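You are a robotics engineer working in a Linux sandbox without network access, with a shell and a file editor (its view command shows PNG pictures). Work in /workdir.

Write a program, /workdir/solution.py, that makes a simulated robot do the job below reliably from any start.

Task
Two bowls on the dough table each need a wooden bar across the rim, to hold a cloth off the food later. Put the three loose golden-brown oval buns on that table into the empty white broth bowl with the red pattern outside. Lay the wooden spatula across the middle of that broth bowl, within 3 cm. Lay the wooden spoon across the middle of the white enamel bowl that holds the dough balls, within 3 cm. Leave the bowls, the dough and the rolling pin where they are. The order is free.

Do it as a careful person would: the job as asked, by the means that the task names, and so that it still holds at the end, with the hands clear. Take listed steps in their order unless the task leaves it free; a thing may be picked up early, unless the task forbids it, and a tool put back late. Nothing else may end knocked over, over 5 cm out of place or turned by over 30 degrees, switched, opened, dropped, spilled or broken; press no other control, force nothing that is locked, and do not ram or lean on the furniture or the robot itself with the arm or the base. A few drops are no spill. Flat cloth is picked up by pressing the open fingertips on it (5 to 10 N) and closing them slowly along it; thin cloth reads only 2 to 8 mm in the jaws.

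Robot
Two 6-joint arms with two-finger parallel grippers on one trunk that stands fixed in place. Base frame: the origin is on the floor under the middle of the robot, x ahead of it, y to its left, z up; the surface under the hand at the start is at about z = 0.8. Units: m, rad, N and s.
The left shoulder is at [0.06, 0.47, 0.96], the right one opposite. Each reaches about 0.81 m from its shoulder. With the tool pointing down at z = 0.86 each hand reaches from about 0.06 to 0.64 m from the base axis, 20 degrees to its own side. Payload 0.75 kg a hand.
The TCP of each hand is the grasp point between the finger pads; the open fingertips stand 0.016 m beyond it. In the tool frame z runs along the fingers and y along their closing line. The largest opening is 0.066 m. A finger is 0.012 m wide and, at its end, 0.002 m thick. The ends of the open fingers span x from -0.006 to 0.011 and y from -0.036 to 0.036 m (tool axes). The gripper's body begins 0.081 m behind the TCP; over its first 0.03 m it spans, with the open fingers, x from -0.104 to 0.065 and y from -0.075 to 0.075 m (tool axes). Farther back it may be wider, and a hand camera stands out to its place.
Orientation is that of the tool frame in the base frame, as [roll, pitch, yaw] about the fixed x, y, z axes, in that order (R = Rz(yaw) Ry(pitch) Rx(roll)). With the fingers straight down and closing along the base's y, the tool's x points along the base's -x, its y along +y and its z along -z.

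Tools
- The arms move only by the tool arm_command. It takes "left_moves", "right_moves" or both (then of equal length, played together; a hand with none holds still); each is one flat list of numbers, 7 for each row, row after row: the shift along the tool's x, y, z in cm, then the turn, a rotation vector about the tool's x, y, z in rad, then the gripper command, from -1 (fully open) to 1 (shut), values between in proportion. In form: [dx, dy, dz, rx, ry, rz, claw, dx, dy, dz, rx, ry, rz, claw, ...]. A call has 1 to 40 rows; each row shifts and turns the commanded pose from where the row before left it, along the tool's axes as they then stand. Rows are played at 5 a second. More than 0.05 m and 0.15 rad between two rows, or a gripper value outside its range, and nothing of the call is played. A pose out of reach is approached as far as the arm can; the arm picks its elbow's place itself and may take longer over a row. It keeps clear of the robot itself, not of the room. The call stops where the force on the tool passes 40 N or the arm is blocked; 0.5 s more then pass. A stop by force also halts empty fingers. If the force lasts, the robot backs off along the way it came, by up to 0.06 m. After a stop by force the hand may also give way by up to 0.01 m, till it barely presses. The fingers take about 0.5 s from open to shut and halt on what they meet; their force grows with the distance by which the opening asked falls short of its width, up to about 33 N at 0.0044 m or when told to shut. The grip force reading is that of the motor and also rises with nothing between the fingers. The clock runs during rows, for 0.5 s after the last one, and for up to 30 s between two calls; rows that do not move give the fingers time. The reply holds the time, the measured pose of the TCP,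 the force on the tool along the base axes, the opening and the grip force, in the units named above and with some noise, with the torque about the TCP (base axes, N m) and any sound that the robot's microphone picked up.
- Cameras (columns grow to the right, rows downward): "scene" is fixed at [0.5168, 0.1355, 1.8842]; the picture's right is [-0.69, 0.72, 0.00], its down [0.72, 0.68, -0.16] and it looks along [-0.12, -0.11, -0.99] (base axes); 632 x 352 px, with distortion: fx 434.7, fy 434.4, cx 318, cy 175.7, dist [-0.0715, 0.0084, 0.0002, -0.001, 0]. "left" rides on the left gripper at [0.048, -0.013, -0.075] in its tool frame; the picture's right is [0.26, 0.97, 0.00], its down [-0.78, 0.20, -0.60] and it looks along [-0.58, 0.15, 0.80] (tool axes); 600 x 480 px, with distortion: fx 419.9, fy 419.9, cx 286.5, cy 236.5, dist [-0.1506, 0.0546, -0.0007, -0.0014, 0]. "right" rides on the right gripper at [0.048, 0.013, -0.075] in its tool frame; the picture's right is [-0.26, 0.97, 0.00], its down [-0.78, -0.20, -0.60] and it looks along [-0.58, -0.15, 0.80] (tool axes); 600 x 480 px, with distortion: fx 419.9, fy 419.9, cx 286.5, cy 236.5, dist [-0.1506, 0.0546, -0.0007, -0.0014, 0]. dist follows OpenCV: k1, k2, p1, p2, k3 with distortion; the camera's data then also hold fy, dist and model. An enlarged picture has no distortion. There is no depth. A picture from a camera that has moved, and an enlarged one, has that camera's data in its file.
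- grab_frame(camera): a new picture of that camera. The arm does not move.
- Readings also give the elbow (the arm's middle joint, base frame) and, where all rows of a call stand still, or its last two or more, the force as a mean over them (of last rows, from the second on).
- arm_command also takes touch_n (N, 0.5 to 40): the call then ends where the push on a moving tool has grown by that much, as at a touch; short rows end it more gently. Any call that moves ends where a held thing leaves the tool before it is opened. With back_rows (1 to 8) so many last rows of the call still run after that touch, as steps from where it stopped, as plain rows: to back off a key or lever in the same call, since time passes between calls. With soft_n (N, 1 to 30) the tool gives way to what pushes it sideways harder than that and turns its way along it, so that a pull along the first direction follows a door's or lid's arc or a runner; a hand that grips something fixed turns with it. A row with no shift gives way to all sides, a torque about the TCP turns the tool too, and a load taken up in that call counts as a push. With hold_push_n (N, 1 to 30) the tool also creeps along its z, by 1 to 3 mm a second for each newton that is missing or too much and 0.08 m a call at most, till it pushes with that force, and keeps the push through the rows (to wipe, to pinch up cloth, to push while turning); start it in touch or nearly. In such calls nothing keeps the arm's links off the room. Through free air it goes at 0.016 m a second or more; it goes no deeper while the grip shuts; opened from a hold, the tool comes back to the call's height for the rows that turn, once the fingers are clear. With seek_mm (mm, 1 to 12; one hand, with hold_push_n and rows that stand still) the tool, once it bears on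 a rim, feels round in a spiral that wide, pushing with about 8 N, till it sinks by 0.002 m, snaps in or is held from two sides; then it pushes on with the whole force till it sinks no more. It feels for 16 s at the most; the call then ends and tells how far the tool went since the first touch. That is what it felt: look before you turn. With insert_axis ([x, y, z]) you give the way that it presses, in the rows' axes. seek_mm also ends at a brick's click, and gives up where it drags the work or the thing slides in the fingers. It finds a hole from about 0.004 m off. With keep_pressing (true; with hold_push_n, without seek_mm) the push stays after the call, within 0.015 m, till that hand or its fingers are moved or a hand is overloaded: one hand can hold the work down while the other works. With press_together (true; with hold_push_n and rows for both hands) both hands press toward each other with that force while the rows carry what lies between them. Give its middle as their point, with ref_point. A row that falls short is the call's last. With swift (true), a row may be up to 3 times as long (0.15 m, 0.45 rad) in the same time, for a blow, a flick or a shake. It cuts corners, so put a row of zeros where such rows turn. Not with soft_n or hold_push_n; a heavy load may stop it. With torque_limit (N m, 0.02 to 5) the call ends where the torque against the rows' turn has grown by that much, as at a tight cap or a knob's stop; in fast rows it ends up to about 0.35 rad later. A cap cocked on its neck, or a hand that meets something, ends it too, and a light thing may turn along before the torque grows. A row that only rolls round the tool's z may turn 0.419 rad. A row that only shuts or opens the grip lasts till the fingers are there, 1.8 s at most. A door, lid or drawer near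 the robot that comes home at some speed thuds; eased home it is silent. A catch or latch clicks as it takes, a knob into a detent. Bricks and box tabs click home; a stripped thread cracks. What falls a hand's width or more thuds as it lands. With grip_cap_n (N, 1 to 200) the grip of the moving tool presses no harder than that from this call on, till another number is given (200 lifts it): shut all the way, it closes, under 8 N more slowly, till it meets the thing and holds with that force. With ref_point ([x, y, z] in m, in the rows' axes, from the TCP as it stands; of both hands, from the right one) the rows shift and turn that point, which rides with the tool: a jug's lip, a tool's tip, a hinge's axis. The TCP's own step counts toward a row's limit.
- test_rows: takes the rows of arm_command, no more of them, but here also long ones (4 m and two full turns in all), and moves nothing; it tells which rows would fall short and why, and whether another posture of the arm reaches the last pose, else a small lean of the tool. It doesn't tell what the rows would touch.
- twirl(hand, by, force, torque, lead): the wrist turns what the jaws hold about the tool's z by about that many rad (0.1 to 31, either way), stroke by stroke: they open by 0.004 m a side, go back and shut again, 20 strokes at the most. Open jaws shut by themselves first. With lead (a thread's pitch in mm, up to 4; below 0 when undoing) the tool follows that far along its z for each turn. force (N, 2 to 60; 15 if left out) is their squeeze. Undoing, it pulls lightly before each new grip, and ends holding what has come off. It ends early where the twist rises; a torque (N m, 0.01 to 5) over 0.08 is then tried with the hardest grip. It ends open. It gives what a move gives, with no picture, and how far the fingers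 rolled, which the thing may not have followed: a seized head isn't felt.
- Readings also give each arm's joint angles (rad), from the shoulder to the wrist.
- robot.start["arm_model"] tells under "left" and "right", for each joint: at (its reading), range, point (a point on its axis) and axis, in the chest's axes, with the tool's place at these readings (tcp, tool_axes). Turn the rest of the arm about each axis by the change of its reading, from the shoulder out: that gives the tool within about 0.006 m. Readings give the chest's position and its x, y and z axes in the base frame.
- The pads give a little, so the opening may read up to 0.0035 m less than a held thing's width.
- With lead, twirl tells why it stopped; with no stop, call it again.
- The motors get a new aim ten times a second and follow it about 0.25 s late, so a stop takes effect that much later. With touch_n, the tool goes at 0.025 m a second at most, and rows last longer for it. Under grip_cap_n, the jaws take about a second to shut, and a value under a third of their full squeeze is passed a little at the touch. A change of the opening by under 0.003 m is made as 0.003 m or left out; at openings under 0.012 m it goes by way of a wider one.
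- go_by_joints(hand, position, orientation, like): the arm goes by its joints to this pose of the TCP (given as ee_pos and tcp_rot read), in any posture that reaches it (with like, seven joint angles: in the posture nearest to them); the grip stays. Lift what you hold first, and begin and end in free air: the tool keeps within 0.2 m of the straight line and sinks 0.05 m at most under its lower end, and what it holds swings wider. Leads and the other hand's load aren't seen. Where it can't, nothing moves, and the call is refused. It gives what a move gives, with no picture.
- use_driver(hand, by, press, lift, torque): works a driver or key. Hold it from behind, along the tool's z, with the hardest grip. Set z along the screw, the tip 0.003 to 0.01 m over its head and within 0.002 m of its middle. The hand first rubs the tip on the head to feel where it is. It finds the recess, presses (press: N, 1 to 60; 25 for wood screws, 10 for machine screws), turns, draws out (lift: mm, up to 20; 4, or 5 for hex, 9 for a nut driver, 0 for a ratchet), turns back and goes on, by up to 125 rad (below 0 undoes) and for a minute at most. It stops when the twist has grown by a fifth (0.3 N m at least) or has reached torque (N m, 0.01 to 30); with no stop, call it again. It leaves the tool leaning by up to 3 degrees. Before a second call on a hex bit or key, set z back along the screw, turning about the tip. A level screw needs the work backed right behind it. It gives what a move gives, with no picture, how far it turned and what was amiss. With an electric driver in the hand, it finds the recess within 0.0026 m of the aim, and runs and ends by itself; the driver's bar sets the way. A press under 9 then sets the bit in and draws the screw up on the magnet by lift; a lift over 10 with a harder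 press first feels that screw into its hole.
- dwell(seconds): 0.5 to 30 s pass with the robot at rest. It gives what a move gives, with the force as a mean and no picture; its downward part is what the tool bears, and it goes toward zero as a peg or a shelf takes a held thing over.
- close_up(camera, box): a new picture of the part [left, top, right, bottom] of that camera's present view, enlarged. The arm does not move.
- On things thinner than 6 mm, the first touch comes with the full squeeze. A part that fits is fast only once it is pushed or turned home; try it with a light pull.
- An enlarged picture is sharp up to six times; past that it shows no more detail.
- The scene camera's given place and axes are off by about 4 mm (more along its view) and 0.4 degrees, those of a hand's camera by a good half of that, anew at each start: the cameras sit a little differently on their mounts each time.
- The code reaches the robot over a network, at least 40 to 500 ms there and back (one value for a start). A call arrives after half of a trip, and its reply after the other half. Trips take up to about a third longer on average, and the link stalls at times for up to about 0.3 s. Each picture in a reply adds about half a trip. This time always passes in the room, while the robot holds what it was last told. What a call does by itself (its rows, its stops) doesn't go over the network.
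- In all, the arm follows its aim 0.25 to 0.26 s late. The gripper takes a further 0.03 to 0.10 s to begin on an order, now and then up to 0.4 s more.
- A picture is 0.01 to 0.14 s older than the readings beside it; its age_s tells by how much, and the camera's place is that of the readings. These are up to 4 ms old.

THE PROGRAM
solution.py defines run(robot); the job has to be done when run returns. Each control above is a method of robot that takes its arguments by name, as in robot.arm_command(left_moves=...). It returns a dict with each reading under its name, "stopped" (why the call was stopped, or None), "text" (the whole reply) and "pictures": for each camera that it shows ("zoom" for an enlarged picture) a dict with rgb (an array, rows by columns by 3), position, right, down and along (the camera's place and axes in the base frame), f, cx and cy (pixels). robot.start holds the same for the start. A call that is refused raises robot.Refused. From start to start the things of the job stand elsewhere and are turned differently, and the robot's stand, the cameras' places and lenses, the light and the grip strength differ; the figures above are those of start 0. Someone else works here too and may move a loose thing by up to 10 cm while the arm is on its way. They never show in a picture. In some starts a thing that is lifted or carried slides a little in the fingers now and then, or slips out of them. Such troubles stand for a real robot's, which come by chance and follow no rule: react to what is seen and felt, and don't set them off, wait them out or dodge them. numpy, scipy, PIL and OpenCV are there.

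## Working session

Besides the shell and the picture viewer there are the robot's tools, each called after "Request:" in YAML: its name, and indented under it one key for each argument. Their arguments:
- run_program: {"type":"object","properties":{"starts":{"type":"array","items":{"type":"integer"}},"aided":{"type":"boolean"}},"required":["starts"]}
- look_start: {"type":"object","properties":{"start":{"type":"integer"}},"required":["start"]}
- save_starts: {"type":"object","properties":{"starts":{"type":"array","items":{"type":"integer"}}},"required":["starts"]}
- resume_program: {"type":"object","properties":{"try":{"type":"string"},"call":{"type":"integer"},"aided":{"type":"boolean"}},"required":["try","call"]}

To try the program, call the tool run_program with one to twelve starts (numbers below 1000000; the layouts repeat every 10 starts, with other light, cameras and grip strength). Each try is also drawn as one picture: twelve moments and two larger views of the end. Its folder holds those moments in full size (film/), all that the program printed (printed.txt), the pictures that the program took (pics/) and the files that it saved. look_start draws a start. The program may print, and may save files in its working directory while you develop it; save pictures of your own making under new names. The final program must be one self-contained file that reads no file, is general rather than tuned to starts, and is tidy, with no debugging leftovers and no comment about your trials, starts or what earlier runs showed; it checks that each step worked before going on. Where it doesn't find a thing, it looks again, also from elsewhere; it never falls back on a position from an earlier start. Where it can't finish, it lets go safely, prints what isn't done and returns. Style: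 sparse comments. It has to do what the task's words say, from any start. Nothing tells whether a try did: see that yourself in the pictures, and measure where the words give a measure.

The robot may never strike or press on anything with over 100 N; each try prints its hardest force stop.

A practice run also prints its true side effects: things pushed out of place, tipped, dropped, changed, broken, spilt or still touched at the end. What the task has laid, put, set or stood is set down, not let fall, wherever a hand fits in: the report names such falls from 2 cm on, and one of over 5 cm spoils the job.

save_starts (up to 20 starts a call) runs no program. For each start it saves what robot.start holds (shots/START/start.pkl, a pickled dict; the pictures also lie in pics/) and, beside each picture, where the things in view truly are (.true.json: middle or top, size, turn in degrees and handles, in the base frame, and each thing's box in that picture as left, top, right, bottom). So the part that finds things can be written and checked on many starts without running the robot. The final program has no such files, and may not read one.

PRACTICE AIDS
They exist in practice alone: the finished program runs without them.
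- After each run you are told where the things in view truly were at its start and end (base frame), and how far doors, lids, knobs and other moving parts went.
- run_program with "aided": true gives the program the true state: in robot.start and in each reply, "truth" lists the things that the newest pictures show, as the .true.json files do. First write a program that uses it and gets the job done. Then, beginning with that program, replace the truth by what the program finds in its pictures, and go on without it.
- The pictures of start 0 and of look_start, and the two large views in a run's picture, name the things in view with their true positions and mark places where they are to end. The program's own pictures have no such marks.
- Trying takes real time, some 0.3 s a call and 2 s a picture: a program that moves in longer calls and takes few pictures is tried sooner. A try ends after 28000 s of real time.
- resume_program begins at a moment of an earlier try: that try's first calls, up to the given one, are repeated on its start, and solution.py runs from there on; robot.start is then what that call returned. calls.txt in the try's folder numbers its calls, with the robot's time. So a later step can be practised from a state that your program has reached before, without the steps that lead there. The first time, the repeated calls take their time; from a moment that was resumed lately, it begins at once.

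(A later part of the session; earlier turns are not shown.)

View /workdir/w/v2.png

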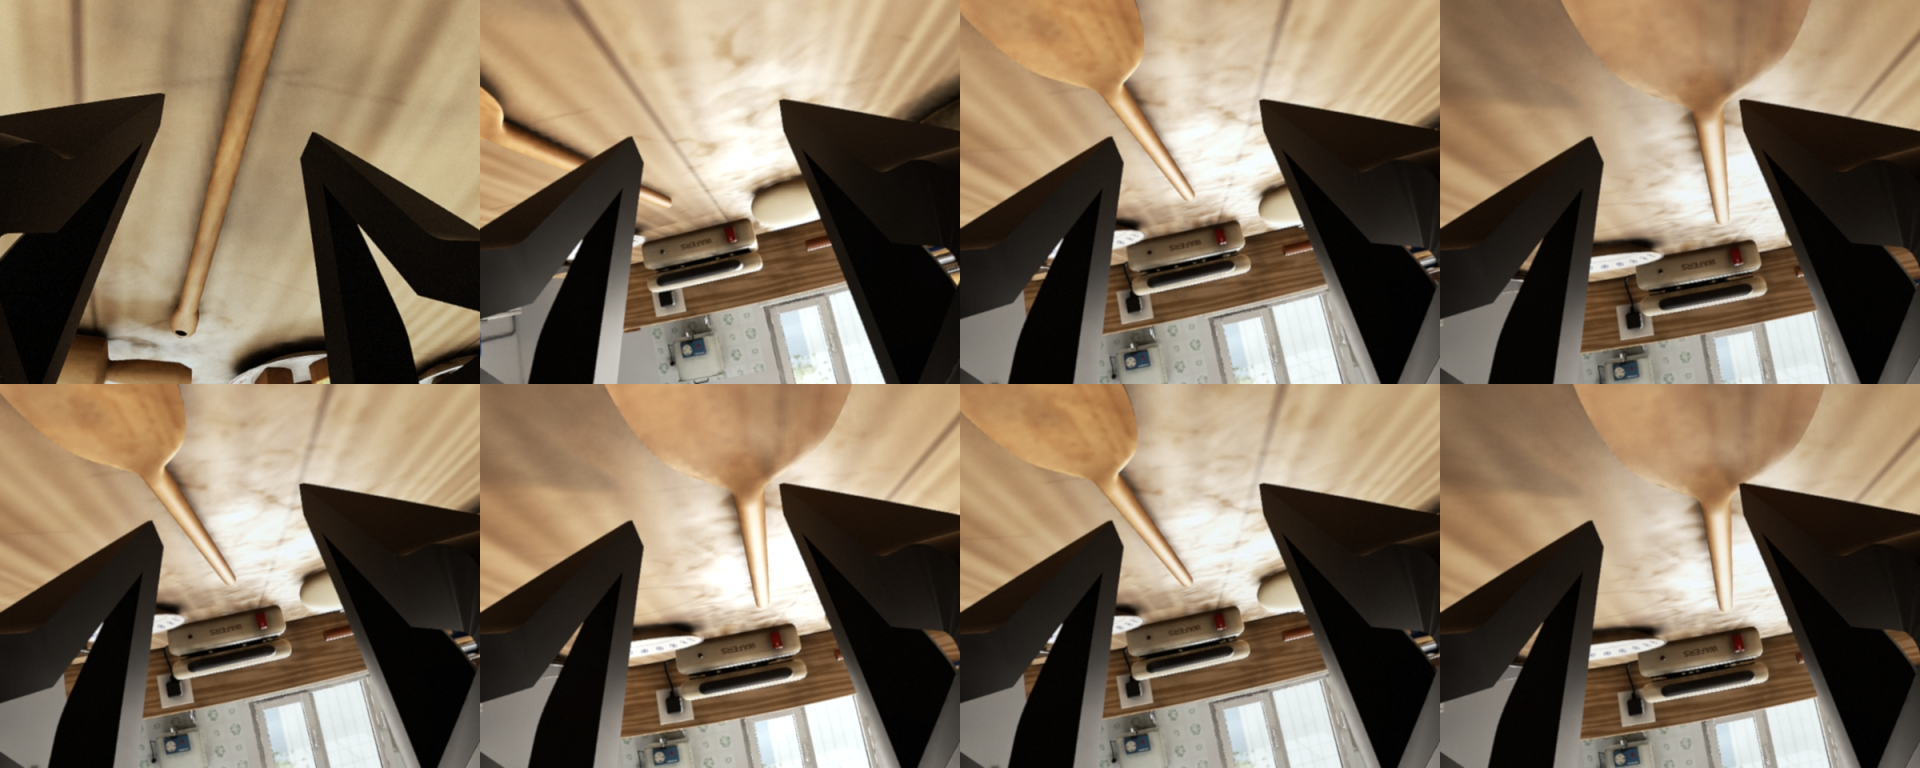

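```bash
cd /workdir/w; cat main.py
```

```text
"""Puts three buns into the broth bowl, then lays the spatula and the spoon across the two bowls.

Places are reckoned as the scene camera sees them; the hand cameras tell how far the arms are off from that.
"""
from collections import namedtuple
from copy import copy
from itertools import chain, islice, permutations, product

import cv2
import numpy as np
from scipy.cluster.vq import kmeans2
from scipy.spatial.distance import cdist
from scipy.spatial.transform import Rotation

TABLE = 0.80
AREA = (0.26, 0.80, -0.58, 0.58)
UP = np.array([0.0, 0.0, 1.0])

BROTH, ENAMEL = "broth bowl", "enamel bowl"
RIM = {BROTH: (0.0785, 0.873), ENAMEL: (0.107, 0.870)}  # radius, height
BOWL_OF = {"spatula": BROTH, "spoon": ENAMEL}
HALF_WIDTH_MM = {  # along the utensil, from the handle's end to the head
    "spoon": [(-150, 2), (-147, 5.8), (-60, 5.8), (60, 5.1), (66, 6.5), (75, 15), (82, 20), (95, 23.5),
              (110, 24.4), (125, 22.7), (136, 18.5), (145, 11), (149.5, 2)],
    "spatula": [(-149, 2), (-145, 7.5), (-135, 9.5), (-125, 8.7), (-113, 6), (0, 5.3), (71, 5.3), (79, 9),
                (99, 29), (144, 29.5), (147.5, 15), (148.5, 1)],
}
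HALF_LENGTH = 0.15
HANDLE_RADIUS = 0.006
NECK = 0.07  # from a utensil's middle toward its head
GRASP = {"spatula": 0.028, "spoon": 0.016}  # likewise
HEAD_INWARD = {"spatula": 0.007, "spoon": 0.003}  # the rim bears the head, not the neck
BUNS = 3
BUN_HALF = np.array([0.0245, 0.0195, 0.0145])
CAP_AREA = 1.27e-3
BUN_GRIP_N = 4.5
CONTENTS = 0.835  # about the top of what lies in a bowl

OPEN = 0.066
TIP = 0.016
WRIST = 0.2
EASY_REACH, FULL_REACH = 0.555, 0.59  # shoulder to wrist
EASY_TWIST, FULL_TWIST = 1.7, 2.2  # of the wrist
SLACK = 0.02  # lost in the joints when they turn from lowering to lifting
CARRY, BAR_CARRY = 0.917, 0.93

Plan = namedtuple("Plan", "cost hand point axes")
BarPlan = namedtuple("BarPlan", "cost hand axes goal")


class Retry(Exception):
    """This attempt is off; look again and start the step anew."""


# Geometry

def turn(yaw):
    return Rotation.from_euler("z", yaw).as_matrix()


def heading(yaw):
    return np.array([np.cos(yaw), np.sin(yaw), 0.0])


def bearing(start, end):
    return np.arctan2(end[1] - start[1], end[0] - start[0])


def wrap(angle):
    return (angle + np.pi) % (2 * np.pi) - np.pi


def apart(a, b):
    return np.linalg.norm(np.asarray(a)[..., :2] - np.asarray(b)[..., :2], axis=-1)


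def pushed_out(point, middle, distance):
    """The point, moved level till it is at least so far from the middle."""
    return point + np.r_[(point - middle)[:2], 0] * max(distance / apart(point, middle) - 1, 0)


def degrees(first, last, step):
    return np.radians(np.arange(first, last + step / 2, step))


def tool_axes(yaw, lean):
    """Fingers down and leaning toward the heading yaw, closing level across it."""
    return Rotation.from_euler("yz", [-lean, yaw]).as_matrix() @ np.diag([-1.0, 1.0, -1.0])


def level(point, yaw=0.0):
    return np.r_[point[:3], 0, 0, yaw]


def frame(pose):
    return Rotation.from_euler("xyz", pose[3:]).as_matrix()


def along(pose, offsets):
    return pose[:3] + np.multiply.outer(offsets, frame(pose)[:, 0])


def length_of(pose):
    return along(pose, np.linspace(-HALF_LENGTH, HALF_LENGTH, 31))


def same_bar(a, b):
    return apart(a, b) < 0.06 or np.mean(apart(length_of(a)[:, None], length_of(b)).min(1) < 0.03) > 0.3


def around(point, half):
    return point[0] - half, point[0] + half, point[1] - half, point[1] + half


def plane(area, z, step):
    x, y = np.meshgrid(np.arange(*area[:2], step), np.arange(*area[2:], step), indexing="ij")
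    return np.stack([x, y, np.full_like(x, z)], -1)


def outline(name, step=0.004):
    """Points round a thing's edge and their outward normals, in its own frame."""
    if name in RIM:
        normals = np.array([heading(yaw) for yaw in degrees(0, 357, 3)])
        return normals * RIM[name][0], normals
    side = np.array(HALF_WIDTH_MM[name]) / 1000
    loop = np.vstack([side * [1, -1], side[::-1], side[:1] * [1, -1]])
    run = np.r_[0, np.cumsum(np.linalg.norm(np.diff(loop, axis=0), axis=1))]
    at = np.arange(0, run[-1], step)
    points = np.c_[np.interp(at, run, loop[:, 0]), np.interp(at, run, loop[:, 1]), 0 * at]
    normals = np.cross(np.roll(points, -1, 0) - np.roll(points, 1, 0), UP)
    return points, normals / np.linalg.norm(normals, axis=1, keepdims=True)


def gripper_points(opening):
    """Points on the outside of the fingers and of the body, in the tool frame."""
    fingers = [(0.002 + x * (0.008 + 0.16 * d), y * (opening / 2 + t * (0.003 + 0.36 * d)), TIP - d)
               for d in np.linspace(0, 0.097, 10) for x in (-1, 1) for y in (-1, 1) for t in (0, 1)]
    body = product(np.linspace(-0.104, 0.065, 7), np.linspace(-0.075, 0.075, 7), (-0.081, -0.11))
    return np.array(fingers + list(body))


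def bun_underside():
    return np.array([BUN_HALF * (np.sin(tilt) * heading(yaw) - np.cos(tilt) * UP)
                     for tilt, yaw in product(degrees(15, 90, 25), degrees(0, 330, 30))])


def bowl_gap(points, name, middle):
    """Rough distance of points from a bowl's wall."""
    radius, top = RIM[name]
    depth = np.clip(top - points[..., 2], 0, top - TABLE) / (top - TABLE)
    wall = radius + 0.002 - 0.04 * depth ** 2
    return np.hypot(apart(points, middle) - wall, np.maximum(points[..., 2] - top, 0)) - 0.003


def broth_floor(radius):
    """The height of the broth bowl's inside at this distance from its middle."""
    return TABLE + 0.008 + 0.065 * np.clip((radius - 0.028) / 0.048, 0, 1) ** 1.6


def rest_on(ground, offsets, weight_at=0.012):
    """The height at the middle and the slope of a bar that lies on this ground profile."""
    head, tail = offsets > weight_at, offsets < weight_at
    slopes = (ground[head] - ground[tail, None]) / (offsets[head] - offsets[tail, None])
    heights = ground[tail, None] + slopes * (weight_at - offsets[tail, None])
    slope = slopes.flat[heights.argmax()]
    return heights.max() - slope * weight_at + HANDLE_RADIUS, np.clip(slope, -0.7, 0.7)


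def cheapest(plans):
    return min((plan for plan in plans if np.isfinite(plan.cost)), key=lambda plan: plan.cost, default=None)


# Seeing

class View:
    """One picture with its camera."""

    def __init__(self, picture, offset=0.0):
        self.eye = np.array(picture["position"], float) - offset
        self.axes = np.array([picture["right"], picture["down"], picture["along"]], float)
        self.focal = np.array([picture["f"], picture.get("fy", picture["f"])])
        self.middle = np.array([picture["cx"], picture["cy"]])
        self.dist = np.array(picture.get("dist", np.zeros(5)), float)
        red, green, blue = cv2.split(cv2.GaussianBlur(np.asarray(picture["rgb"], np.float32), (0, 0), 0.7))
        self.size = np.array(red.shape[::-1])
        self.credit = 0.5 * np.float32((red < 120) & (red - blue < 30))  # for edges that an arm may hide
        self.white = (1.5 * blue - 0.5 * red) / 50
        self.tan = (green - blue) / 10
        self.yellow = np.log((green + 15) / (blue + 15))
        orange = self.yellow + 2 * np.log((red + 15) / (green + 15)) + green / 300
        wood = orange[(red - blue > 35) & (self.yellow < 0.5)]
        self.orange = orange - (np.median(wood) if wood.size > 1000 else 1.17)

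    def layer_of(self, name):
        return self.white if name in RIM else self.tan

    def project(self, points):
        q = (np.asarray(points, float) - self.eye) @ self.axes.T
        xy = q[..., :2] / np.maximum(q[..., 2:], 1e-3)
        x, y = xy[..., 0], xy[..., 1]
        r2 = np.minimum(x * x + y * y, 2.0)
        k1, k2, p1, p2, k3 = self.dist
        k = 1 + r2 * (k1 + r2 * (k2 + r2 * k3))
        bent = [x * k + 2 * p1 * x * y + p2 * (r2 + 2 * x * x), y * k + p1 * (r2 + 2 * y * y) + 2 * p2 * x * y]
        return np.stack(bent, -1) * self.focal + self.middle

    def sample(self, layer, points):
        """The layer's values at a 2-D array of points; NaN outside the picture."""
        uv = np.clip(self.project(points), -9, 9999).astype(np.float32)
        return cv2.remap(layer, uv[..., 0], uv[..., 1], cv2.INTER_LINEAR, borderValue=np.nan)

    def at_height(self, points, z):
        return self.eye + (points - self.eye) * (z - self.eye[2]) / (points[..., 2:] - self.eye[2])

    def behind(self, bowls):
        """The same view, with credit for the edges that these bowls hide."""
        view = copy(self)
        view.credit = self.credit.copy()
        for name, middle in bowls.items():
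            rim = np.clip(self.project(middle + 1.03 * outline(name)[0]), -9999, 9999)
            cv2.fillPoly(view.credit, [np.int32(rim)], 0.7)
        return view


def sweep(view, name, z, area=AREA, count=1, step=0.003):
    """The likeliest level poses of a thing's outline in the area, at height z."""
    points, normals = outline(name)
    margin = int(np.abs(points).max() / step) + 4
    grid = plane(np.add(area, np.array([-1, 1, -1, 1]) * margin * step), z, step)
    flat = cv2.GaussianBlur(view.sample(view.layer_of(name), grid), (5, 5), 0.8)
    fall = -np.nan_to_num(np.stack(np.gradient(flat), -1))
    fall /= np.linalg.norm(fall, axis=-1, keepdims=True) + 0.25
    inner = grid[margin:-margin, margin:-margin]
    peaks = []
    for yaw in [0.0] if name in RIM else degrees(0, 357.5, 2.5):
        cells = np.round(points @ turn(yaw).T / step).astype(int)[:, :2]
        low = cells.min(0)
        stencil = np.zeros((*(cells.max(0) + 1 - low), 2), np.float32)
        np.add.at(stencil, tuple((cells - low).T), (normals @ turn(yaw).T)[:, :2])
        score = cv2.matchTemplate(fall, stencil, cv2.TM_CCORR)[margin + low[0]:, margin + low[1]:]
        score = score[:inner.shape[0], :inner.shape[1]].copy()
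        for _ in range(count):
            _, top, _, (col, row) = cv2.minMaxLoc(score)
            peaks.append((top, level(inner[row, col], yaw)))
            cv2.circle(score, (col, row), 25, -1e3, -1)
    poses = []
    for _, pose in sorted(peaks, key=lambda peak: -peak[0]):
        if all(apart(pose, other) > 0.06 for other in poses):
            poses.append(pose)
    return poses[:count]


def edges(view, name, poses, gap):
    """For each pose and point of the thing's outline, how clear the edge is, and its credit where it may be hidden."""
    points, normals = outline(name)
    turns = Rotation.from_euler("xyz", poses[:, 3:]).as_matrix().transpose(0, 2, 1)
    inner, outer = ((points + side * gap * normals) @ turns + poses[:, None, :3] for side in (-1, 1))
    edge = np.tanh(view.sample(view.layer_of(name), inner) - view.sample(view.layer_of(name), outer))
    return np.nan_to_num(edge), view.sample(view.credit, inner)


def support(view, name, poses, gap):
    """For each pose, the share of the thing's outline that edges bear out."""
    edge, credit = edges(view, name, poses, gap)
    return np.where(credit > 0.25, np.maximum(credit, 0.5), edge).mean(1)


def fit(view, name, pose, length, width, yaw=0.0):
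    """Refines a pose by up to so much along it, across it and round; returns it with its support."""
    spread, step = np.array([length, width, yaw]), np.array([0.003, 0.003, 0.02])
    for gap in (0.0035, 0.0025, 0.002):
        moves = np.array(list(product(*[np.arange(-n, n + 1) for n in np.ceil(spread / step - 1e-6)]))) * step
        poses = pose + np.c_[moves[:, :2] @ frame(pose).T[:2], 0 * moves[:, :2], moves[:, 2]]
        score = support(view, name, poses, gap)
        pose = poses[score.argmax()]
        spread, step = np.minimum(spread, step), step / 3
    return pose, score.max()


def slid_to_end(view, name, pose, reach=0.046):
    """A utensil's pose, slid lengthwise where its head is hidden, till the handle ends where its edges do."""
    offsets, slides = outline(name)[0][:, 0], np.linspace(-reach, reach, 37)
    poses = np.array([np.r_[point, pose[3:]] for point in along(pose, slides)])
    edge, credit = edges(view, name, poses, 0.002)
    counted = (offsets + slides[:, None] < 2 * reach - HALF_LENGTH) & (credit < 0.25)
    gain = ((edge - 0.35) * counted).sum(1) - 30 * abs(slides)
    head_seen = edge[len(slides) // 2, offsets > NECK].mean() > 0.35
    return pose if head_seen or gain.max() < 2 else poses[gain.argmax()]


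def bowl_in(view, name, area=AREA):
    return fit(view, name, sweep(view, name, RIM[name][1], area)[0], 0.004, 0.004)


def handle_near(view, guess, pose, step=0.0005):
    """A handle's two edges near a point: the point moved onto its axis, and how clear they are."""
    across = np.arange(-0.06, 0.06, step)
    best = (guess, 0.0)
    for skew in degrees(-12, 12, 1):
        way, side, _ = (turn(skew) @ frame(pose)).T
        strip = guess + np.linspace(-0.06, 0.02, 33)[:, None, None] * way + across[:, None] * side
        shade = view.sample(view.yellow, strip)
        rise = np.nan_to_num(np.tanh((shade[:, 4:] - shade[:, :-4]) / 0.25)).mean(0)
        for cells in range(14, 36):
            pair = np.sqrt(np.maximum(rise[:-cells], 0) * np.maximum(-rise[cells:], 0))
            if pair.max() > best[1]:
                best = (guess + (across[pair.argmax() + 2] + cells * step / 2) * side, pair.max())
    return best


def bun_caps(view, area=AREA, step=0.001):
    """The buns' orange caps as (pose, area as a share of one whole cap, or NaN if the picture cuts it off)."""
    grid = plane(area, TABLE + 0.018, step)
    flat = view.sample(view.orange, grid)
    mask = (np.nan_to_num(flat) > 0.42).astype(np.uint8)
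    mask = cv2.morphologyEx(mask, cv2.MORPH_OPEN, cv2.getStructuringElement(cv2.MORPH_ELLIPSE, (15, 15)))
    border = cv2.dilate(np.isnan(flat).astype(np.uint8), np.ones((5, 5)))
    count, labels = cv2.connectedComponents(mask)
    caps = []
    for blob in (labels == k for k in range(1, count)):
        cells = np.argwhere(blob)
        size = len(cells) * step ** 2 / CAP_AREA
        if np.percentile(flat[blob], 80) < 0.55 or not 0.35 < size < 3.6:
            continue
        parts = int(size / 1.15 + 0.5) if size > 1.7 else 1
        _, part_of = kmeans2(cells.astype(float), parts, minit="++", seed=0)
        for part in np.unique(part_of):
            hull = cv2.convexHull(np.int32(cells[part_of == part, ::-1]))  # closes over the gloss
            cap = grid[cv2.fillConvexPoly(np.zeros_like(mask), hull, 1) > 0]
            _, axes = np.linalg.eigh(np.cov(cap[:, :2].T))
            ray = cap.mean(0) - view.eye
            stretch = np.hypot(1, 0.6 * np.hypot(*ray[:2]) / ray[2])  # of the dome's far half, seen at a slant
            middle = cap.mean(0) - 0.0085 * (stretch - 1) * heading(bearing(view.eye, cap.mean(0)))
            share = len(cap) * step ** 2 / CAP_AREA * 2 / (1 + stretch)
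            caps.append((level(middle, np.arctan2(axes[1, 1], axes[0, 1])), np.nan if border[blob].any() else share))
    return caps


class Filling:
    """What lies in the broth bowl, as heights round its middle."""
    STEP, HALF = 0.001, 0.08

    def __init__(self, view, bowl):
< truncated lines 345-611 >
...ink(middle - 0.085 * way + 0.02 * axes[:, 0], axes, within=0.008)
        middle = self.sight_bun(hand, middle, 0.045)
        hand.sink(middle - 0.045 * way + 0.005 * axes[:, 0], axes, within=0.004)
        middle = self.sight_bun(hand, middle, 0.014)
        point = middle - 0.006 * way - 0.002 * axes[:, 0]
        hand.sink(point + 0.014 * UP, axes, 0.06)
        hand.lower(point[2], 0.005)
        hand.take(BUN_GRIP_N, 0.022, 0.056)
        spot = hand.place + 0.04 * heading(bearing(hand.place, self.bowls[BROTH]))  # away from the table's edge
        spot += self.way_clear([spot], 0.045)
        hand.rise(np.r_[spot[:2], CARRY])
        return self.offset + np.r_[middle[:2] - bun[:2], 0]

    def carry_bun(self, hand, point, axes):
        """Level to over the point, round the bowl of dough rather than over it."""
        point, dough = np.r_[point[:2], CARRY], self.bowls[ENAMEL]
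        path = np.linspace(hand.place, point, 21)
        near = path[apart(path, dough).argmin()]
        if apart(near, dough) < 0.145 and min(apart(near, hand.place), apart(near, point)) > 0.04:
            hand.go(pushed_out(near, dough, 0.155), speed=0.12)
        hand.go(point, axes, 0.12)

    def plan_serving(self, hand, filling):
        """The pose that sets the held bun lowest in the broth bowl and leaves room for the rest."""
        bowl = np.r_[self.bowls[BROTH][:2], 0]
        ahead = bearing(hand.shoulder, bowl)
        spots = plane(around(0 * UP, 0.032), 0.0, 0.004).reshape(-1, 3)
        room = 0.5 * np.minimum(apart(spots, 0 * UP), 0.02) if filling.count < BUNS - 1 else 0.0
        plans = []
        for twist, lean in product(degrees(-75, 75, 15), degrees(0, 35, 5)):
            axes = tool_axes(ahead + twist, lean)
            back = -0.006 * axes[:, 2]
            load = bun_underside() @ turn(ahead + twist).T
            gripper = gripper_points(hand.width + 0.01) @ axes.T + back
            z = np.maximum((filling.height(spots[:, None] + load, 0.0) - load[:, 2]).max(1),
                           (filling.height(spots[:, None] + gripper, 0.005) - gripper[:, 2]).max(1))
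            costs = 100 * (z - room) + lean + 0.2 * abs(twist)
            for k in np.argsort(costs)[:20]:
                point = bowl + spots[k] + z[k] * UP + back
                plans.append(Plan(costs[k] + hand.strain(axes, point, np.r_[point[:2], CARRY]), hand, point, axes))
        return cheapest(plans)

    def serve_bun(self, hand, filling):
        plan = self.plan_serving(hand, filling)
        if not plan:
            raise Retry("the broth bowl is out of reach")
        print("serve plan", plan.point - self.bowls[BROTH], np.degrees(np.arccos(min(1, -plan.axes[2, 2]))), "cover", filling.cover)  #DEV
        top, z = RIM[BROTH][1], plan.point[2]
        self.carry_bun(hand, plan.point, plan.axes)
        hand.sink(np.r_[plan.point[:2], top + 0.028], plan.axes, within=0.004)
        self.check_bowl(self.zoom(self.bowls[BROTH], 0.2), BROTH)
        if hand.lower(top + 0.004, 0.008, 0.005):
            self.offsets.clear()
            raise Retry("something is in the way over the broth bowl")
        if not hand.lower(z + 0.02, 0.004, 0.002):
            hand.lower(z - 0.003, 0.003, 0.0017)
        print("lowered", None, hand.place - plan.point)  #DEV
        hand.release(0.01)
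        self.served += 1

    def pass_bun(self, giver, taker, bun):
        """Moves a bun toward where others lay, to a spot that both hands reach."""
        spots = [bun + share * (place - bun) + level([0.015, 0, 0])
                 for place, share in product(self.bun_places, (0.4, 0.6, 0.8, 1.0))]
        pairs = [[self.plan_bun_grasp(hand, spot) for hand in (giver, taker)] for spot in spots
                 if all(apart(spot, other) > 0.06 for other in self.buns)]
        pick = self.plan_bun_grasp(giver, bun)
        put = cheapest(give._replace(cost=give.cost + take.cost) for give, take in pairs if give and take)
        if not (pick and put):
            raise Retry("the bun is out of reach")
        point = put.point + self.pick_bun(pick, bun) - self.offset
        self.carry_bun(giver, point, put.axes)
        giver.set_down(point, put.axes)

    def bun_step(self):
        """Serves one more bun; true when all are in the bowl."""
        filling = Filling(self.zoom(self.bowls[BROTH], 0.1), self.bowls[BROTH])
        print("filling", filling.cover)  #DEV
        if filling.count < BUNS and not self.buns:
            self.buns = next(filter(None, map(self.loose_buns, self.other_views())), [])
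        if sum([filling.count == BUNS, self.served >= BUNS, not self.buns]) >= 2:
            return True
        if not self.buns:
            raise Retry("a bun is not in sight")
        self.bun_places = self.bun_places or self.buns
        hand, other = sorted(self.hands, key=lambda hand: apart(hand.shoulder, self.bowls[BROTH]))
        bun = min(self.buns, key=lambda pose: apart(pose, hand.shoulder))
        closer = self.loose_buns(self.zoom(bun[:3], 0.1), around(bun, 0.06))
        bun = min(closer, key=lambda pose: apart(pose, bun), default=bun)
        plan = self.plan_bun_grasp(hand, bun)
        if not plan:
            self.pass_bun(other, hand, bun)
            return False
        offset = self.pick_bun(plan, bun)
        if np.linalg.norm(offset) < 0.032:
            self.offsets.append(offset)
            self.offset = np.median(self.offsets, axis=0)
        self.serve_bun(hand, filling)
        return False

    # Utensils

    def settle(self, view, pose, half_length):
        """The pose, as seen, put onto what bears it: the table, a bowl or both."""
        offsets = np.linspace(-half_length, half_length, 101)
        ground = np.full_like(offsets, TABLE)
        for name, (radius, top) in RIM.items():
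            line = view.at_height(along(pose, offsets), top + HANDLE_RADIUS)
            inward = radius - apart(line, self.bowls[name])
            if inward.max() > 0.005 and np.median(view.sample(view.yellow, line[None, inward > 0.003])) > 0.25:
                ground[inward > 0] = CONTENTS
                ground[abs(inward) < 0.002] = top
        z, slope = rest_on(ground, offsets)
        return np.r_[view.at_height(pose[:3], z), 0, -np.arcsin(slope), pose[5]]

    def fit_utensil(self, view, name, guess):
        seen, _ = fit(view, name, guess, 0.015, 0.006, 0.04)
        fits = []
        for half_length in (HALF_LENGTH, HALF_LENGTH - 0.02):  # a tilted one looks shorter
            pose = self.settle(view, seen, half_length)
            beside = {bowl: middle for bowl, middle in self.bowls.items()
                      if pose[2] < TABLE + 0.01 and apart(length_of(pose), middle).min() > 0.5 * RIM[bowl][0]}
            fits.append(fit(view.behind(beside), name, pose, 0.018, 0.006, 0.02))
        whole, short = fits
        return short if short[1] > whole[1] + 0.015 else whole

    def bars_in_sight(self):
        """Yields each wooden bar that is seen, fitted as either utensil."""
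        found = []
        for view in chain([self.scene], self.other_views()):
            z = TABLE + (0.03 if view is self.scene else HANDLE_RADIUS)
            for guess in chain(*zip(*[sweep(view, name, z, count=4) for name in BOWL_OF])):
                if any(same_bar(guess, other) for other in found):
                    continue
                closer = self.zoom(length_of(guess), 0.05) if view is self.scene else view
                fits = {name: self.fit_utensil(closer, name, guess) for name in BOWL_OF}
                print("find", guess[[0, 1, 2, 5]], {k: (f[0][[0, 1, 2, 4, 5]], round(float(f[1]), 2)) for k, f in fits.items()})  #DEV
                pose, share = max(fits.values(), key=lambda fitted: fitted[1])
                over_food = pose[2] > CONTENTS and any(apart(pose, bowl) < 0.03 for bowl in self.bowls.values())
                if share > (0.62 if over_food else 0.73) and not any(same_bar(pose, other) for other in found):
                    found.append(pose)
                    yield fits

    def find_utensils(self):
        """Looks for both at once, since each is best told by the other."""
        bars = list(islice(self.bars_in_sight(), len(BOWL_OF)))
        names = max(permutations(BOWL_OF), key=lambda names: sum(bar[name][1] for name, bar in zip(names, bars)))
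        self.utensils = {name: bar[name][0] for name, bar in zip(names, bars)}
        return True

    def lies_right(self, name):
        pose, bowl = self.utensils.get(name), self.bowls.get(BOWL_OF[name])
        return pose is not None and pose[2] > bowl[2] and apart(pose, bowl) < 0.022

    def plan_bar(self, name, pose):
        """The grasp on the handle, and the pose across the bowl to which it can bring the utensil."""
        bowl, grasp = self.bowls[BOWL_OF[name]], along(pose, self.grasps[name])
        goals = []
        for yaw in degrees(-180, 175, 5):
            goal = level(bowl - HEAD_INWARD[name] * heading(yaw) + HANDLE_RADIUS * UP, yaw)
            gaps = [apart(length_of(goal), middle).min() - RIM[other][0]
                    for other, middle in self.bowls.items() if other != BOWL_OF[name]]
            gaps += [apart(length_of(goal)[:, None], length_of(other)).min()
                     for kind, other in self.utensils.items() if kind != name]
            goals.append((goal, 0.3 * abs(wrap(yaw - pose[5])) + 30 * max(0.06 - min(gaps), 0)))
        plans = []
        for hand, flip, lean in product(self.hands, (np.pi, 0.0), degrees(-20, 40, 2.5)):
            grip = tool_axes(flip, lean)
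            axes = frame(pose) @ grip
            point = grasp - 0.011 * axes[:, 2]
            cost = hand.strain(axes, point, np.r_[point[:2], BAR_CARRY], point - 0.13 * axes[:, 2])
            if np.isfinite(cost) and -axes[2, 2] > 0.7:
                cost += abs(lean) + 150 * max(0.012 - self.clearance(point, axes, 0.045), 0)
                for goal, goal_cost in goals:
                    lay_axes = frame(goal) @ grip
                    strain = hand.strain(lay_axes, along(goal, self.grasps[name]) + 0.04 * UP - 0.011 * lay_axes[:, 2])
                    plans.append(BarPlan(cost + goal_cost + strain, hand, axes, goal))
        return cheapest(plans)

    def sight_handle(self, hand, guess, pose, slack):
        middle, clear = handle_near(hand.look(), guess, pose)
        print("sight handle", middle, clear, "guess", guess, "offset", self.offset)  #DEV
        if clear < 0.27 or apart(middle, guess) > slack:
            raise Retry("the handle is not where it was")
        return middle

    def pick_utensil(self, name, plan, pose):
        """Takes the utensil; returns the way from the grasped point to the TCP."""
        hand, axes, way, grasp = plan.hand, plan.axes, plan.axes[:, 2], along(pose, self.grasps[name])
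        print("bar plan", hand.side, plan.cost, np.degrees([np.arccos(min(1, -way[2])), plan.goal[5]]))  #DEV
        hand.opening = 0.045
        hand.go(grasp - 0.13 * way + 0.03 * UP, axes)
        hand.sink(grasp - 0.08 * way, axes, within=0.008)
        grasp = self.sight_handle(hand, grasp, pose, 0.05)
        hand.sink(grasp - 0.045 * way, axes, within=0.004)
        grasp = self.sight_handle(hand, grasp, pose, 0.012)
        point = grasp - 0.011 * way - 0.003 * axes[:, 0]
        hand.sink(point + 0.018 * UP, axes, 0.06)
        hand.lower(point[2] - 0.007)
        print("lowered", None, hand.place - point)  #DEV
        hand.take(200, 0.004, OPEN)
        if not 0.007 < hand.width < 0.0125:
            hand.release(0.03)
            self.grasps[name] = max(self.grasps[name] - 0.015, -0.015)
            raise Retry("the fingers caught the head, not the handle")
        held = hand.place - grasp
        aside = self.way_clear(grasp + (outline(name)[0] - [self.grasps[name], 0, 0]) @ frame(pose).T, 0.022)
        print("aside", aside)  #DEV
        if pose[2] < TABLE + 0.01 and aside.any():  # a rim may overhang it
            hand.taken_at = hand.place + aside, axes
            hand.rise(hand.place + aside, 0.05)
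        hand.rise(np.r_[hand.place[:2], BAR_CARRY])
        return held

    def lay(self, name, plan, pose, held):
        hand, bowl = plan.hand, BOWL_OF[name]
        spin = frame(plan.goal) @ frame(pose).T
        axes, point = spin @ plan.axes, along(plan.goal, self.grasps[name]) + spin @ held
        hand.go(np.r_[point[:2], BAR_CARRY], axes, 0.12)
        hand.sink(point + 0.028 * UP, axes, within=0.004)
        view = self.zoom(self.bowls[bowl], 0.24)
        self.check_bowl(view, bowl)
        expected = plan.goal + level(hand.place - point)
        near, far = (fit(view, name, expected, length, 0.036, 0.1) for length in (0.009, 0.09))
        seen, share = far if far[1] > near[1] + 0.02 else near
        print("held", name, "expected", expected[[0, 1, 2, 5]], "near", seen[[0, 1, 5]], share, "far", slid_to_end(view, name, seen)[[0, 1, 5]], share)  #DEV
        if share > 0.48:
            point = point + (expected - slid_to_end(view, name, seen))[:3]
        hand.sink(point + 0.022 * UP, axes, 0.06)
        met = (  #DEV
        hand.lower(point[2] - 0.012, 0.003)
        )  #DEV
        print("lowered", met, hand.place - point)  #DEV
        hand.look()  #DEV
        hand.release(0.028)

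    def bar_step(self):
        """Lays one more utensil; true when both lie right."""
        self.find_utensils()
        wanting = [name for name in BOWL_OF if not self.lies_right(name)]
        if not wanting:
            return True
        name = min(wanting, key=self.attempts.count)
        self.attempts.append(name)
        if name not in self.utensils:
            raise Retry(f"the {name} is not in sight")
        pose = self.utensils[name]
        plan = self.plan_bar(name, pose)
        if not plan:
            raise Retry(f"the {name} is out of reach")
        print("bar", name, pose)  #DEV
        self.lay(name, plan, pose, self.pick_utensil(name, plan, pose))
        return False

    # The whole

    def let_go(self):
        for hand in self.hands:
            if hand.taken_at:
                hand.set_down(*hand.taken_at)
            elif hand.opening == 0:
                hand.release(0.03)

    def repeat(self, times, step):
        """Runs a step, each time with empty hands and a fresh look, until it reports success."""
        for _ in range(times):
            try:
                self.let_go()
                self.survey()
                if step():
                    return True
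            except (Retry, self.robot.Refused) as why:
                print("again:", why)
        return False

    def work(self):
        self.repeat(2, self.find_utensils)
        left = [] if self.repeat(12, self.bun_step) else ["buns"]
        if not self.repeat(12, self.bar_step):
            self.repeat(3, self.find_utensils)
            left += [name for name in BOWL_OF if not self.lies_right(name)]
        print("Not done: " + ", ".join(left) if left else "Done.")


def run(robot):
    Job(robot).work()
```

```bash
cd /workdir/w; cat pv.py; cat mk.sh; ls ../runs | tail -15; cat ../runs/031_start1113/printed.txt; ls ../runs/031_start1113/pics | tail -80
```

```text
import json,glob,cv2,numpy as np,re,importlib,sys
import main as M
from lib import grid,save
np.set_printoptions(precision=4,suppress=True,linewidth=200,legacy='1.25')
def pics(run): return sorted(glob.glob(f'/workdir/runs/{run}/pics/*.png'))
def load(f):
    p=json.load(open(f[:-4]+'.json')); p['rgb']=cv2.imread(f)[:,:,::-1].copy(); return p
def bycall(run):
    """dev.txt lines that follow each picture call, with the picture's file"""
    L=open(f'/workdir/runs/{run}/dev.txt').read().split('\n'); F=[f for f in pics(run) if '/000_' not in f]; out=[]
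    for l in L:
        if re.match(r'\s+#\d+ (grab_frame|close_up)',l): out.append([F[len(out)],int(l.split()[0][1:]),[]])
        elif out: out[-1][2].append(l)
    return out
def draw(im,v,name,pose,e=None):
    P,_=M.outline(name); uv=v.project(P@M.frame(pose).T+pose[:3])
    if e is None: e=M.evidence(v,name,pose[None])[0]
    for u,x in zip(uv,e):
        if np.abs(u).max()<5000: cv2.circle(im,tuple(int(round(a)) for a in u),2,(0,0,255) if np.isnan(x) else (0,200,0) if x>0.4 else (255,0,0),-1)
def vec(s): return np.array([float(x) for x in re.findall(r'-?\d+\.?\d*(?:e-?\d+)?',s)])
def small(im,w=400,h=320):
    k=min(w/im.shape[1],h/im.shape[0]); r=cv2.resize(im,None,fx=k,fy=k,interpolation=cv2.INTER_AREA); o=np.zeros((h,w,3),np.uint8); o[:r.shape[0],:r.shape[1]]=r[:h,:w]; return o
#!/bin/bash
cd /workdir/w
if [ "$1" = final ]; then grep -v '#DEV' main.py > ../solution.py; else
python3 - "$1" <<'PY'
import sys
s=open('main.py').read()+(open(f'trouble_{sys.argv[1]}.py').read() if sys.argv[1] else '')+open('devtail.py').read()
s=s.replace('\n_run = run\n','''\n_run = run
import builtins
_f = open('dev.txt', 'a')
def print(*a, **k):
    builtins.print(*a, **k, file=_f, flush=True)
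    if a and str(a[0]).startswith(('again', 'Not done', 'Done')): builtins.print(*a, **k)
''')
open('../solution.py','w').write(s)
PY
fi
python3 -m py_compile ../solution.py && wc -l ../solution.py
028_start1013
029_start1013
030_start1013
031_start1100
031_start1101
031_start1102
031_start1103
031_start1104
031_start1105
031_start1106
031_start1107
031_start1108
031_start1109
031_start1113
031_start1123
again: the handle is not where it was
again: the handle is not where it was
again: the handle is not where it was
again: the handle is not where it was
again: the handle is not where it was
again: the handle is not where it was
again: the handle is not where it was
again: the handle is not where it was
again: the handle is not where it was
again: the handle is not where it was
again: the handle is not where it was
Not done: spoon
243_right.json
243_right.png
245_right.json
245_right.png
249_scene.json
249_scene.png
250_zoom.json
250_zoom.png
251_zoom.json
251_zoom.png
254_right.json
254_right.png
256_right.json
256_right.png
260_scene.json
260_scene.png
261_zoom.json
261_zoom.png
262_zoom.json
262_zoom.png
265_right.json
265_right.png
268_right.json
268_right.png
272_scene.json
272_scene.png
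273_zoom.json
273_zoom.png
274_zoom.json
274_zoom.png
277_right.json
277_right.png
279_right.json
279_right.png
282_scene.json
282_scene.png
283_zoom.json
283_zoom.png
284_zoom.json
284_zoom.png
287_right.json
287_right.png
289_right.json
289_right.png
292_scene.json
292_scene.png
293_zoom.json
293_zoom.png
294_zoom.json
294_zoom.png
297_right.json
297_right.png
299_right.json
299_right.png
302_scene.json
302_scene.png
303_zoom.json
303_zoom.png
304_zoom.json
304_zoom.png
307_right.json
307_right.png
310_right.json
310_right.png
313_scene.json
313_scene.png
314_zoom.json
314_zoom.png
315_zoom.json
315_zoom.png
318_right.json
318_right.png
320_right.json
320_right.png
323_scene.json
323_scene.png
324_zoom.json
324_zoom.png
325_zoom.json
325_zoom.png
```

```bash
cd /workdir/w; sed -n 340,615p main.py
```

```text
    """What lies in the broth bowl, as heights round its middle."""
    STEP, HALF = 0.001, 0.08

    def __init__(self, view, bowl):
        grid = plane(around(bowl, self.HALF), TABLE + 0.028, self.STEP)
        radius = apart(grid, bowl)
        seen = apart(grid, view.at_height(bowl, TABLE + 0.028)) < RIM[BROTH][0] - 0.002
        mask = ((view.sample(view.yellow, grid) > 0.3) & seen & (radius < 0.07)).astype(np.uint8)
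        mask = cv2.morphologyEx(mask, cv2.MORPH_OPEN, np.ones((5, 5)))
        self.cover = mask.sum() * self.STEP ** 2 / (np.pi * BUN_HALF[0] * BUN_HALF[1])
        self.count = int(np.searchsorted([0.45, 1.5, 2.5], self.cover))
        inward = np.minimum(cv2.distanceTransform(mask, cv2.DIST_L2, 3) * self.STEP / BUN_HALF[1], 1)
        dome = BUN_HALF[2] * (1 + np.sqrt(1 - (1 - inward) ** 2))
        self.tops = np.where(mask, broth_floor(radius - 0.012) + dome, 0)

    def height(self, offsets, margin):
        cells = np.clip((offsets[..., :2] + self.HALF) / self.STEP, 0, len(self.tops) - 2).astype(int)
        return np.maximum(self.tops[cells[..., 0], cells[..., 1]], broth_floor(apart(offsets, 0 * UP) + margin))


# Moving

class Hand:
    def __init__(self, job, side):
        self.job, self.side = job, side
        start = job.robot.start
        self.shoulder = np.add(start["arm_model"][side]["point"][1], start["chest position"])
        self.opening = OPEN
        self.least_width = 0.0  # of what it holds
        self.taken_at = None
        self.parked = self.lowering = False

    @property
    def place(self):
        return np.array(self.job.state[self.side + "_ee_pos"]) - self.job.offset

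    @property
    def axes(self):
        return Rotation.from_euler("xyz", self.job.state[self.side + "_tcp_rot"]).as_matrix()

    @property
    def width(self):
        return self.job.state[self.side + "_grip_width"]

    @property
    def push(self):
        return self.job.state[self.side + "_contact_force"][2]

    def strain(self, axes, *points):
        """The cost of stretching to these points; infinite where the arm can't."""
        wrists = np.array(points) - WRIST * axes[:, 2]
        stretch = np.linalg.norm(wrists - self.shoulder, axis=1).max()
        twist = max(abs(wrap(np.arctan2(-axes[0, 1], axes[1, 1]) - bearing(self.shoulder, wrist))) for wrist in wrists)
        if stretch > FULL_REACH or twist > FULL_TWIST or apart(wrists, self.shoulder).min() < 0.15:
            return np.inf
        return 50 * max(stretch - EASY_REACH, 0) + 10 * max(twist - EASY_TWIST, 0)

    def rows(self, point, axes, speed, rest):
        """An eased straight path from the present pose, then some rows at rest."""
        shift, start = point - self.place, self.axes
        spin = Rotation.from_matrix(start.T @ axes).as_rotvec()
        count = int(min(36, max(np.linalg.norm(shift) / (0.2 * speed), np.linalg.norm(spin) / 0.11) * 1.3 + 1))
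        shares = np.minimum(np.minimum(np.arange(count), np.arange(count)[::-1]) + 1.0, 2)
        rows, done = [], 0.0
        for share in np.r_[shares / shares.sum(), np.zeros(rest)]:
            now = start @ Rotation.from_rotvec(spin * done).as_matrix()
            rows += [*(now.T @ shift * share * 100), *(spin * share), 1 - 2 * self.opening / OPEN]
            done += share
        return [float(x) for x in rows]

    def go(self, point, axes=None, speed=0.2, rest=0, **options):
        self.parked = self.lowering = False
        rows = self.rows(point, self.axes if axes is None else axes, speed, rest)
        self.job.state = self.job.robot.arm_command(**{self.side + "_moves": rows}, **options)
        stopped = self.job.state["stopped"]
        if self.taken_at and (self.width < self.least_width or "left the tool" in (stopped or "")):
            self.taken_at = None
            raise Retry("it slipped out of the fingers")
        if stopped:
            raise Retry(f"the arm was stopped: {stopped}")

    def rise(self, point, speed=0.1):
        axes = self.axes
        self.go(point + SLACK * UP, axes, speed)
        for _ in range(2):
            if self.place[2] < point[2] - 0.006:
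                self.go(point, axes, speed)

    def sink(self, point, axes, speed=0.1, within=0.003):
        """Down to a point and never back up, so that the joints' slack stays on one side."""
        for _ in range(4):
            self.go(np.r_[point[:2], min(point[2], self.place[2])], axes, speed)
            if apart(self.place, point) < within and self.place[2] < point[2] + within:
                return

    def step_down(self, drop):
        """Returns by how much the hand fell short of the step."""
        aim = self.place - drop * UP
        self.go(aim, speed=0.03)
        self.lowering = True
        return self.place[2] - aim[2]

    def lower(self, z, step=0.004, give=0.003):
        """Straight down in short steps, to z or until the hand no longer follows; tells whether it met something."""
        for _ in range(0 if self.lowering else 4):  # the joints' slack goes first
            if self.step_down(0.003) < 0.001:
                break
        lag = 0.0
        while self.place[2] > z + 0.001:
            before = self.push
            lag = 0.5 * lag + self.step_down(min(step, self.place[2] - z))
            if lag > (give / 2 if self.push > max(before, 3) + 5 else give):
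                self.ease_off()
                return True
        return False

    def ease_off(self):
        """Takes the push off what the hand has met; the joints' slack keeps it from rising."""
        for _ in range(4):
            self.go(self.place + 0.003 * UP, speed=0.03)
            if self.push < 4:
                return

    def take(self, newtons, least_width, most_width):
        self.opening = 0.0
        self.go(self.place, rest=4, grip_cap_n=newtons)
        if not least_width < self.width < most_width:
            raise Retry("the fingers missed it")
        self.least_width, self.taken_at = least_width, (self.place, self.axes)

    def release(self, extra):
        self.taken_at = None
        self.opening = min(OPEN, self.width + extra)
        self.go(self.place, rest=2)
        self.rise(self.place + 0.07 * UP)

    def set_down(self, point, axes):
        self.rise(np.r_[self.place[:2], max(CARRY, self.place[2])])
        self.go(np.r_[point[:2], CARRY], axes, 0.12)
        self.sink(point + 0.02 * UP, axes)
        self.lower(point[2], 0.003, 0.002)
        self.release(0.02)

    def park(self):
        if self.parked:
            return
        if self.place[2] < 0.94:
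            self.rise(np.r_[self.place[:2], 0.95] - 0.03 * heading(bearing(self.shoulder, self.place)), 0.15)
        sign = np.sign(self.shoulder[1])
        self.opening = OPEN
        self.go(self.shoulder + [0.07, -0.17 * sign, 0.1], tool_axes(-0.9 * sign, 0))
        self.parked = True

    def look(self):
        return View(self.job.robot.grab_frame(camera=self.side)["pictures"][self.side], self.job.offset)


# The job

class Job:
    def __init__(self, robot):
        self.robot, self.state = robot, robot.start
        self.offset, self.offsets = np.zeros(3), []
        self.hands = [Hand(self, "left"), Hand(self, "right")]
        self.scene = None
        self.bowls, self.utensils, self.grasps, self.attempts = {}, {}, dict(GRASP), []
        self.buns, self.bun_places, self.served = [], [], 0

    def zoom(self, points, margin):
        """A close-up of the scene camera round these points."""
        corners = np.reshape(points, (-1, 1, 3)) + margin * np.array([heading(yaw) for yaw in degrees(0, 315, 45)])
        uv = self.scene.project(corners.reshape(-1, 3))
        low = np.clip(uv.min(0), 0, self.scene.size - 40)
        high = np.clip(uv.max(0), low + 40, self.scene.size)
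        box = [int(x) for x in (*low, *high)]
        return View(self.robot.close_up(camera="scene", box=box)["pictures"]["zoom"])

    def other_views(self):
        """More looks at the table: close-ups, then the hand cameras from above."""
        for y in (-0.33, 0.0, 0.33):
            yield self.zoom(np.array([0.48, y, TABLE]), 0.28)
        for hand, share in product(self.hands, (0.25, 0.85)):
            hand.go(np.array([0.24, share * hand.shoulder[1], 1.06]), tool_axes(0, 0))
            view = hand.look()
            hand.park()
            yield view

    def survey(self):
        for hand in self.hands:
            hand.park()
        self.scene = View(self.robot.grab_frame(camera="scene")["pictures"]["scene"])
        for name in RIM:
            self.bowls[name] = self.find_bowl(name)
        self.buns = self.loose_buns(self.scene)
        print("buns", *[bun[[0, 1, 5]] for bun in self.buns])  #DEV

    def find_bowl(self, name):
        for view in chain([self.scene], self.other_views()):
            pose, share = bowl_in(view, name)
            print("bowl", name, pose[:3], share)  #DEV
            if share > 0.6:
                return pose[:3]
        raise Retry(f"the {name} is not in sight")

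    def check_bowl(self, view, name):
        """Makes sure, by what the arm leaves visible of its rim, that the bowl still stands where it did."""
        old, old_share = fit(view, name, level(self.bowls[name]), 0.004, 0.004)
        pose, share = bowl_in(view, name, around(old, 0.12))
        print("bowl check", pose[:3], share, "old", old[:3], old_share)  #DEV
        if apart(pose, old) > 0.01 and share > old_share + 0.15:
            raise Retry(f"the {name} has been moved")

    def clearance(self, point, axes, opening):
        """The least gap between the gripper and the things round it, bar the one between its fingers."""
        points = point + gripper_points(opening) @ axes.T
        gaps = [bowl_gap(points, name, middle).min() for name, middle in self.bowls.items()]
        loose = [(bun[None, :3], BUN_HALF[0]) for bun in self.buns]
        loose += [(length_of(pose), HANDLE_RADIUS) for pose in self.utensils.values()]
        gaps += [cdist(points, spine).min() - radius for spine, radius in loose if apart(spine, point).min() > 0.016]
        return min(gaps)

    def way_clear(self, points, gap):
        """The level shift that takes these points so far outside the bowls' rims."""
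        shift = np.zeros(3)
        for name, bowl in self.bowls.items():
            near = min(points + shift, key=lambda point: apart(point, bowl))
            shift += pushed_out(near, bowl, RIM[name][0] + gap) - near
        return shift

    # Buns

    def loose_buns(self, view, area=AREA):
        """The buns outside the broth bowl that the camera looks down on steeply enough."""
        radius, top = RIM[BROTH]
        return [pose for pose, _ in bun_caps(view, area)
                if apart(pose, view.eye) < view.eye[2] - TABLE and apart(pose, self.bowls[BROTH]) > 0.06
                and apart(view.at_height(pose[:3], top), self.bowls[BROTH]) > radius]

    def plan_bun_grasp(self, hand, bun):
        plans = []
        for yaw, lean in product(degrees(-180, 172.5, 7.5), degrees(0, 35, 5)):
            axes = tool_axes(yaw, lean)
            point = np.r_[bun[:2], TABLE + BUN_HALF[2]] - 0.006 * axes[:, 2]
            cost = hand.strain(axes, point, point - 0.13 * axes[:, 2])
            if np.isfinite(cost):
                cost += np.sin(yaw - bun[5]) ** 2 + 2 * lean + 0.15 * abs(wrap(yaw - bearing(hand.shoulder, bun)))
                cost += 150 * max(0.018 - self.clearance(point, axes, OPEN), 0)
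                plans.append(Plan(cost, hand, point, axes))
        return cheapest(plans)

    def sight_bun(self, hand, guess, slack):
        """The bun's middle from the hand camera; its apparent size gives the distance."""
        view = hand.look()
        caps = bun_caps(view, around(guess, 0.08), 0.0005)
        if not caps:
            raise Retry("the bun is not where it was")
        pose, size = min(caps, key=lambda cap: apart(cap[0], guess))
        middle = view.eye + (pose[:3] - view.eye) / np.sqrt(np.nan_to_num(size, nan=1.0))
        print("sight bun", middle, size, np.degrees(pose[5]), "guess", guess, "offset", self.offset)  #DEV
        if apart(middle, guess) > slack:
            raise Retry("the bun has been moved")
        return np.r_[middle[:2], guess[2]]

    def pick_bun(self, plan, bun):
        """Takes the bun; returns how far from its place in the scene the hand met it."""
        hand, axes, way = plan.hand, plan.axes, plan.axes[:, 2]
        print("bun plan", bun, hand.side, plan.cost, np.degrees([np.arctan2(-axes[0, 1], axes[1, 1]), np.arccos(-way[2])]))  #DEV
        middle = np.r_[bun[:2], TABLE + BUN_HALF[2]]
        hand.opening = OPEN
        hand.go(middle - 0.13 * way + 0.02 * axes[:, 0] + 0.02 * UP, axes)
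        hand.sink(middle - 0.085 * way + 0.02 * axes[:, 0], axes, within=0.008)
        middle = self.sight_bun(hand, middle, 0.045)
        hand.sink(middle - 0.045 * way + 0.005 * axes[:, 0], axes, within=0.004)
        middle = self.sight_bun(hand, middle, 0.014)
        point = middle - 0.006 * way - 0.002 * axes[:, 0]
        hand.sink(point + 0.014 * UP, axes, 0.06)
```

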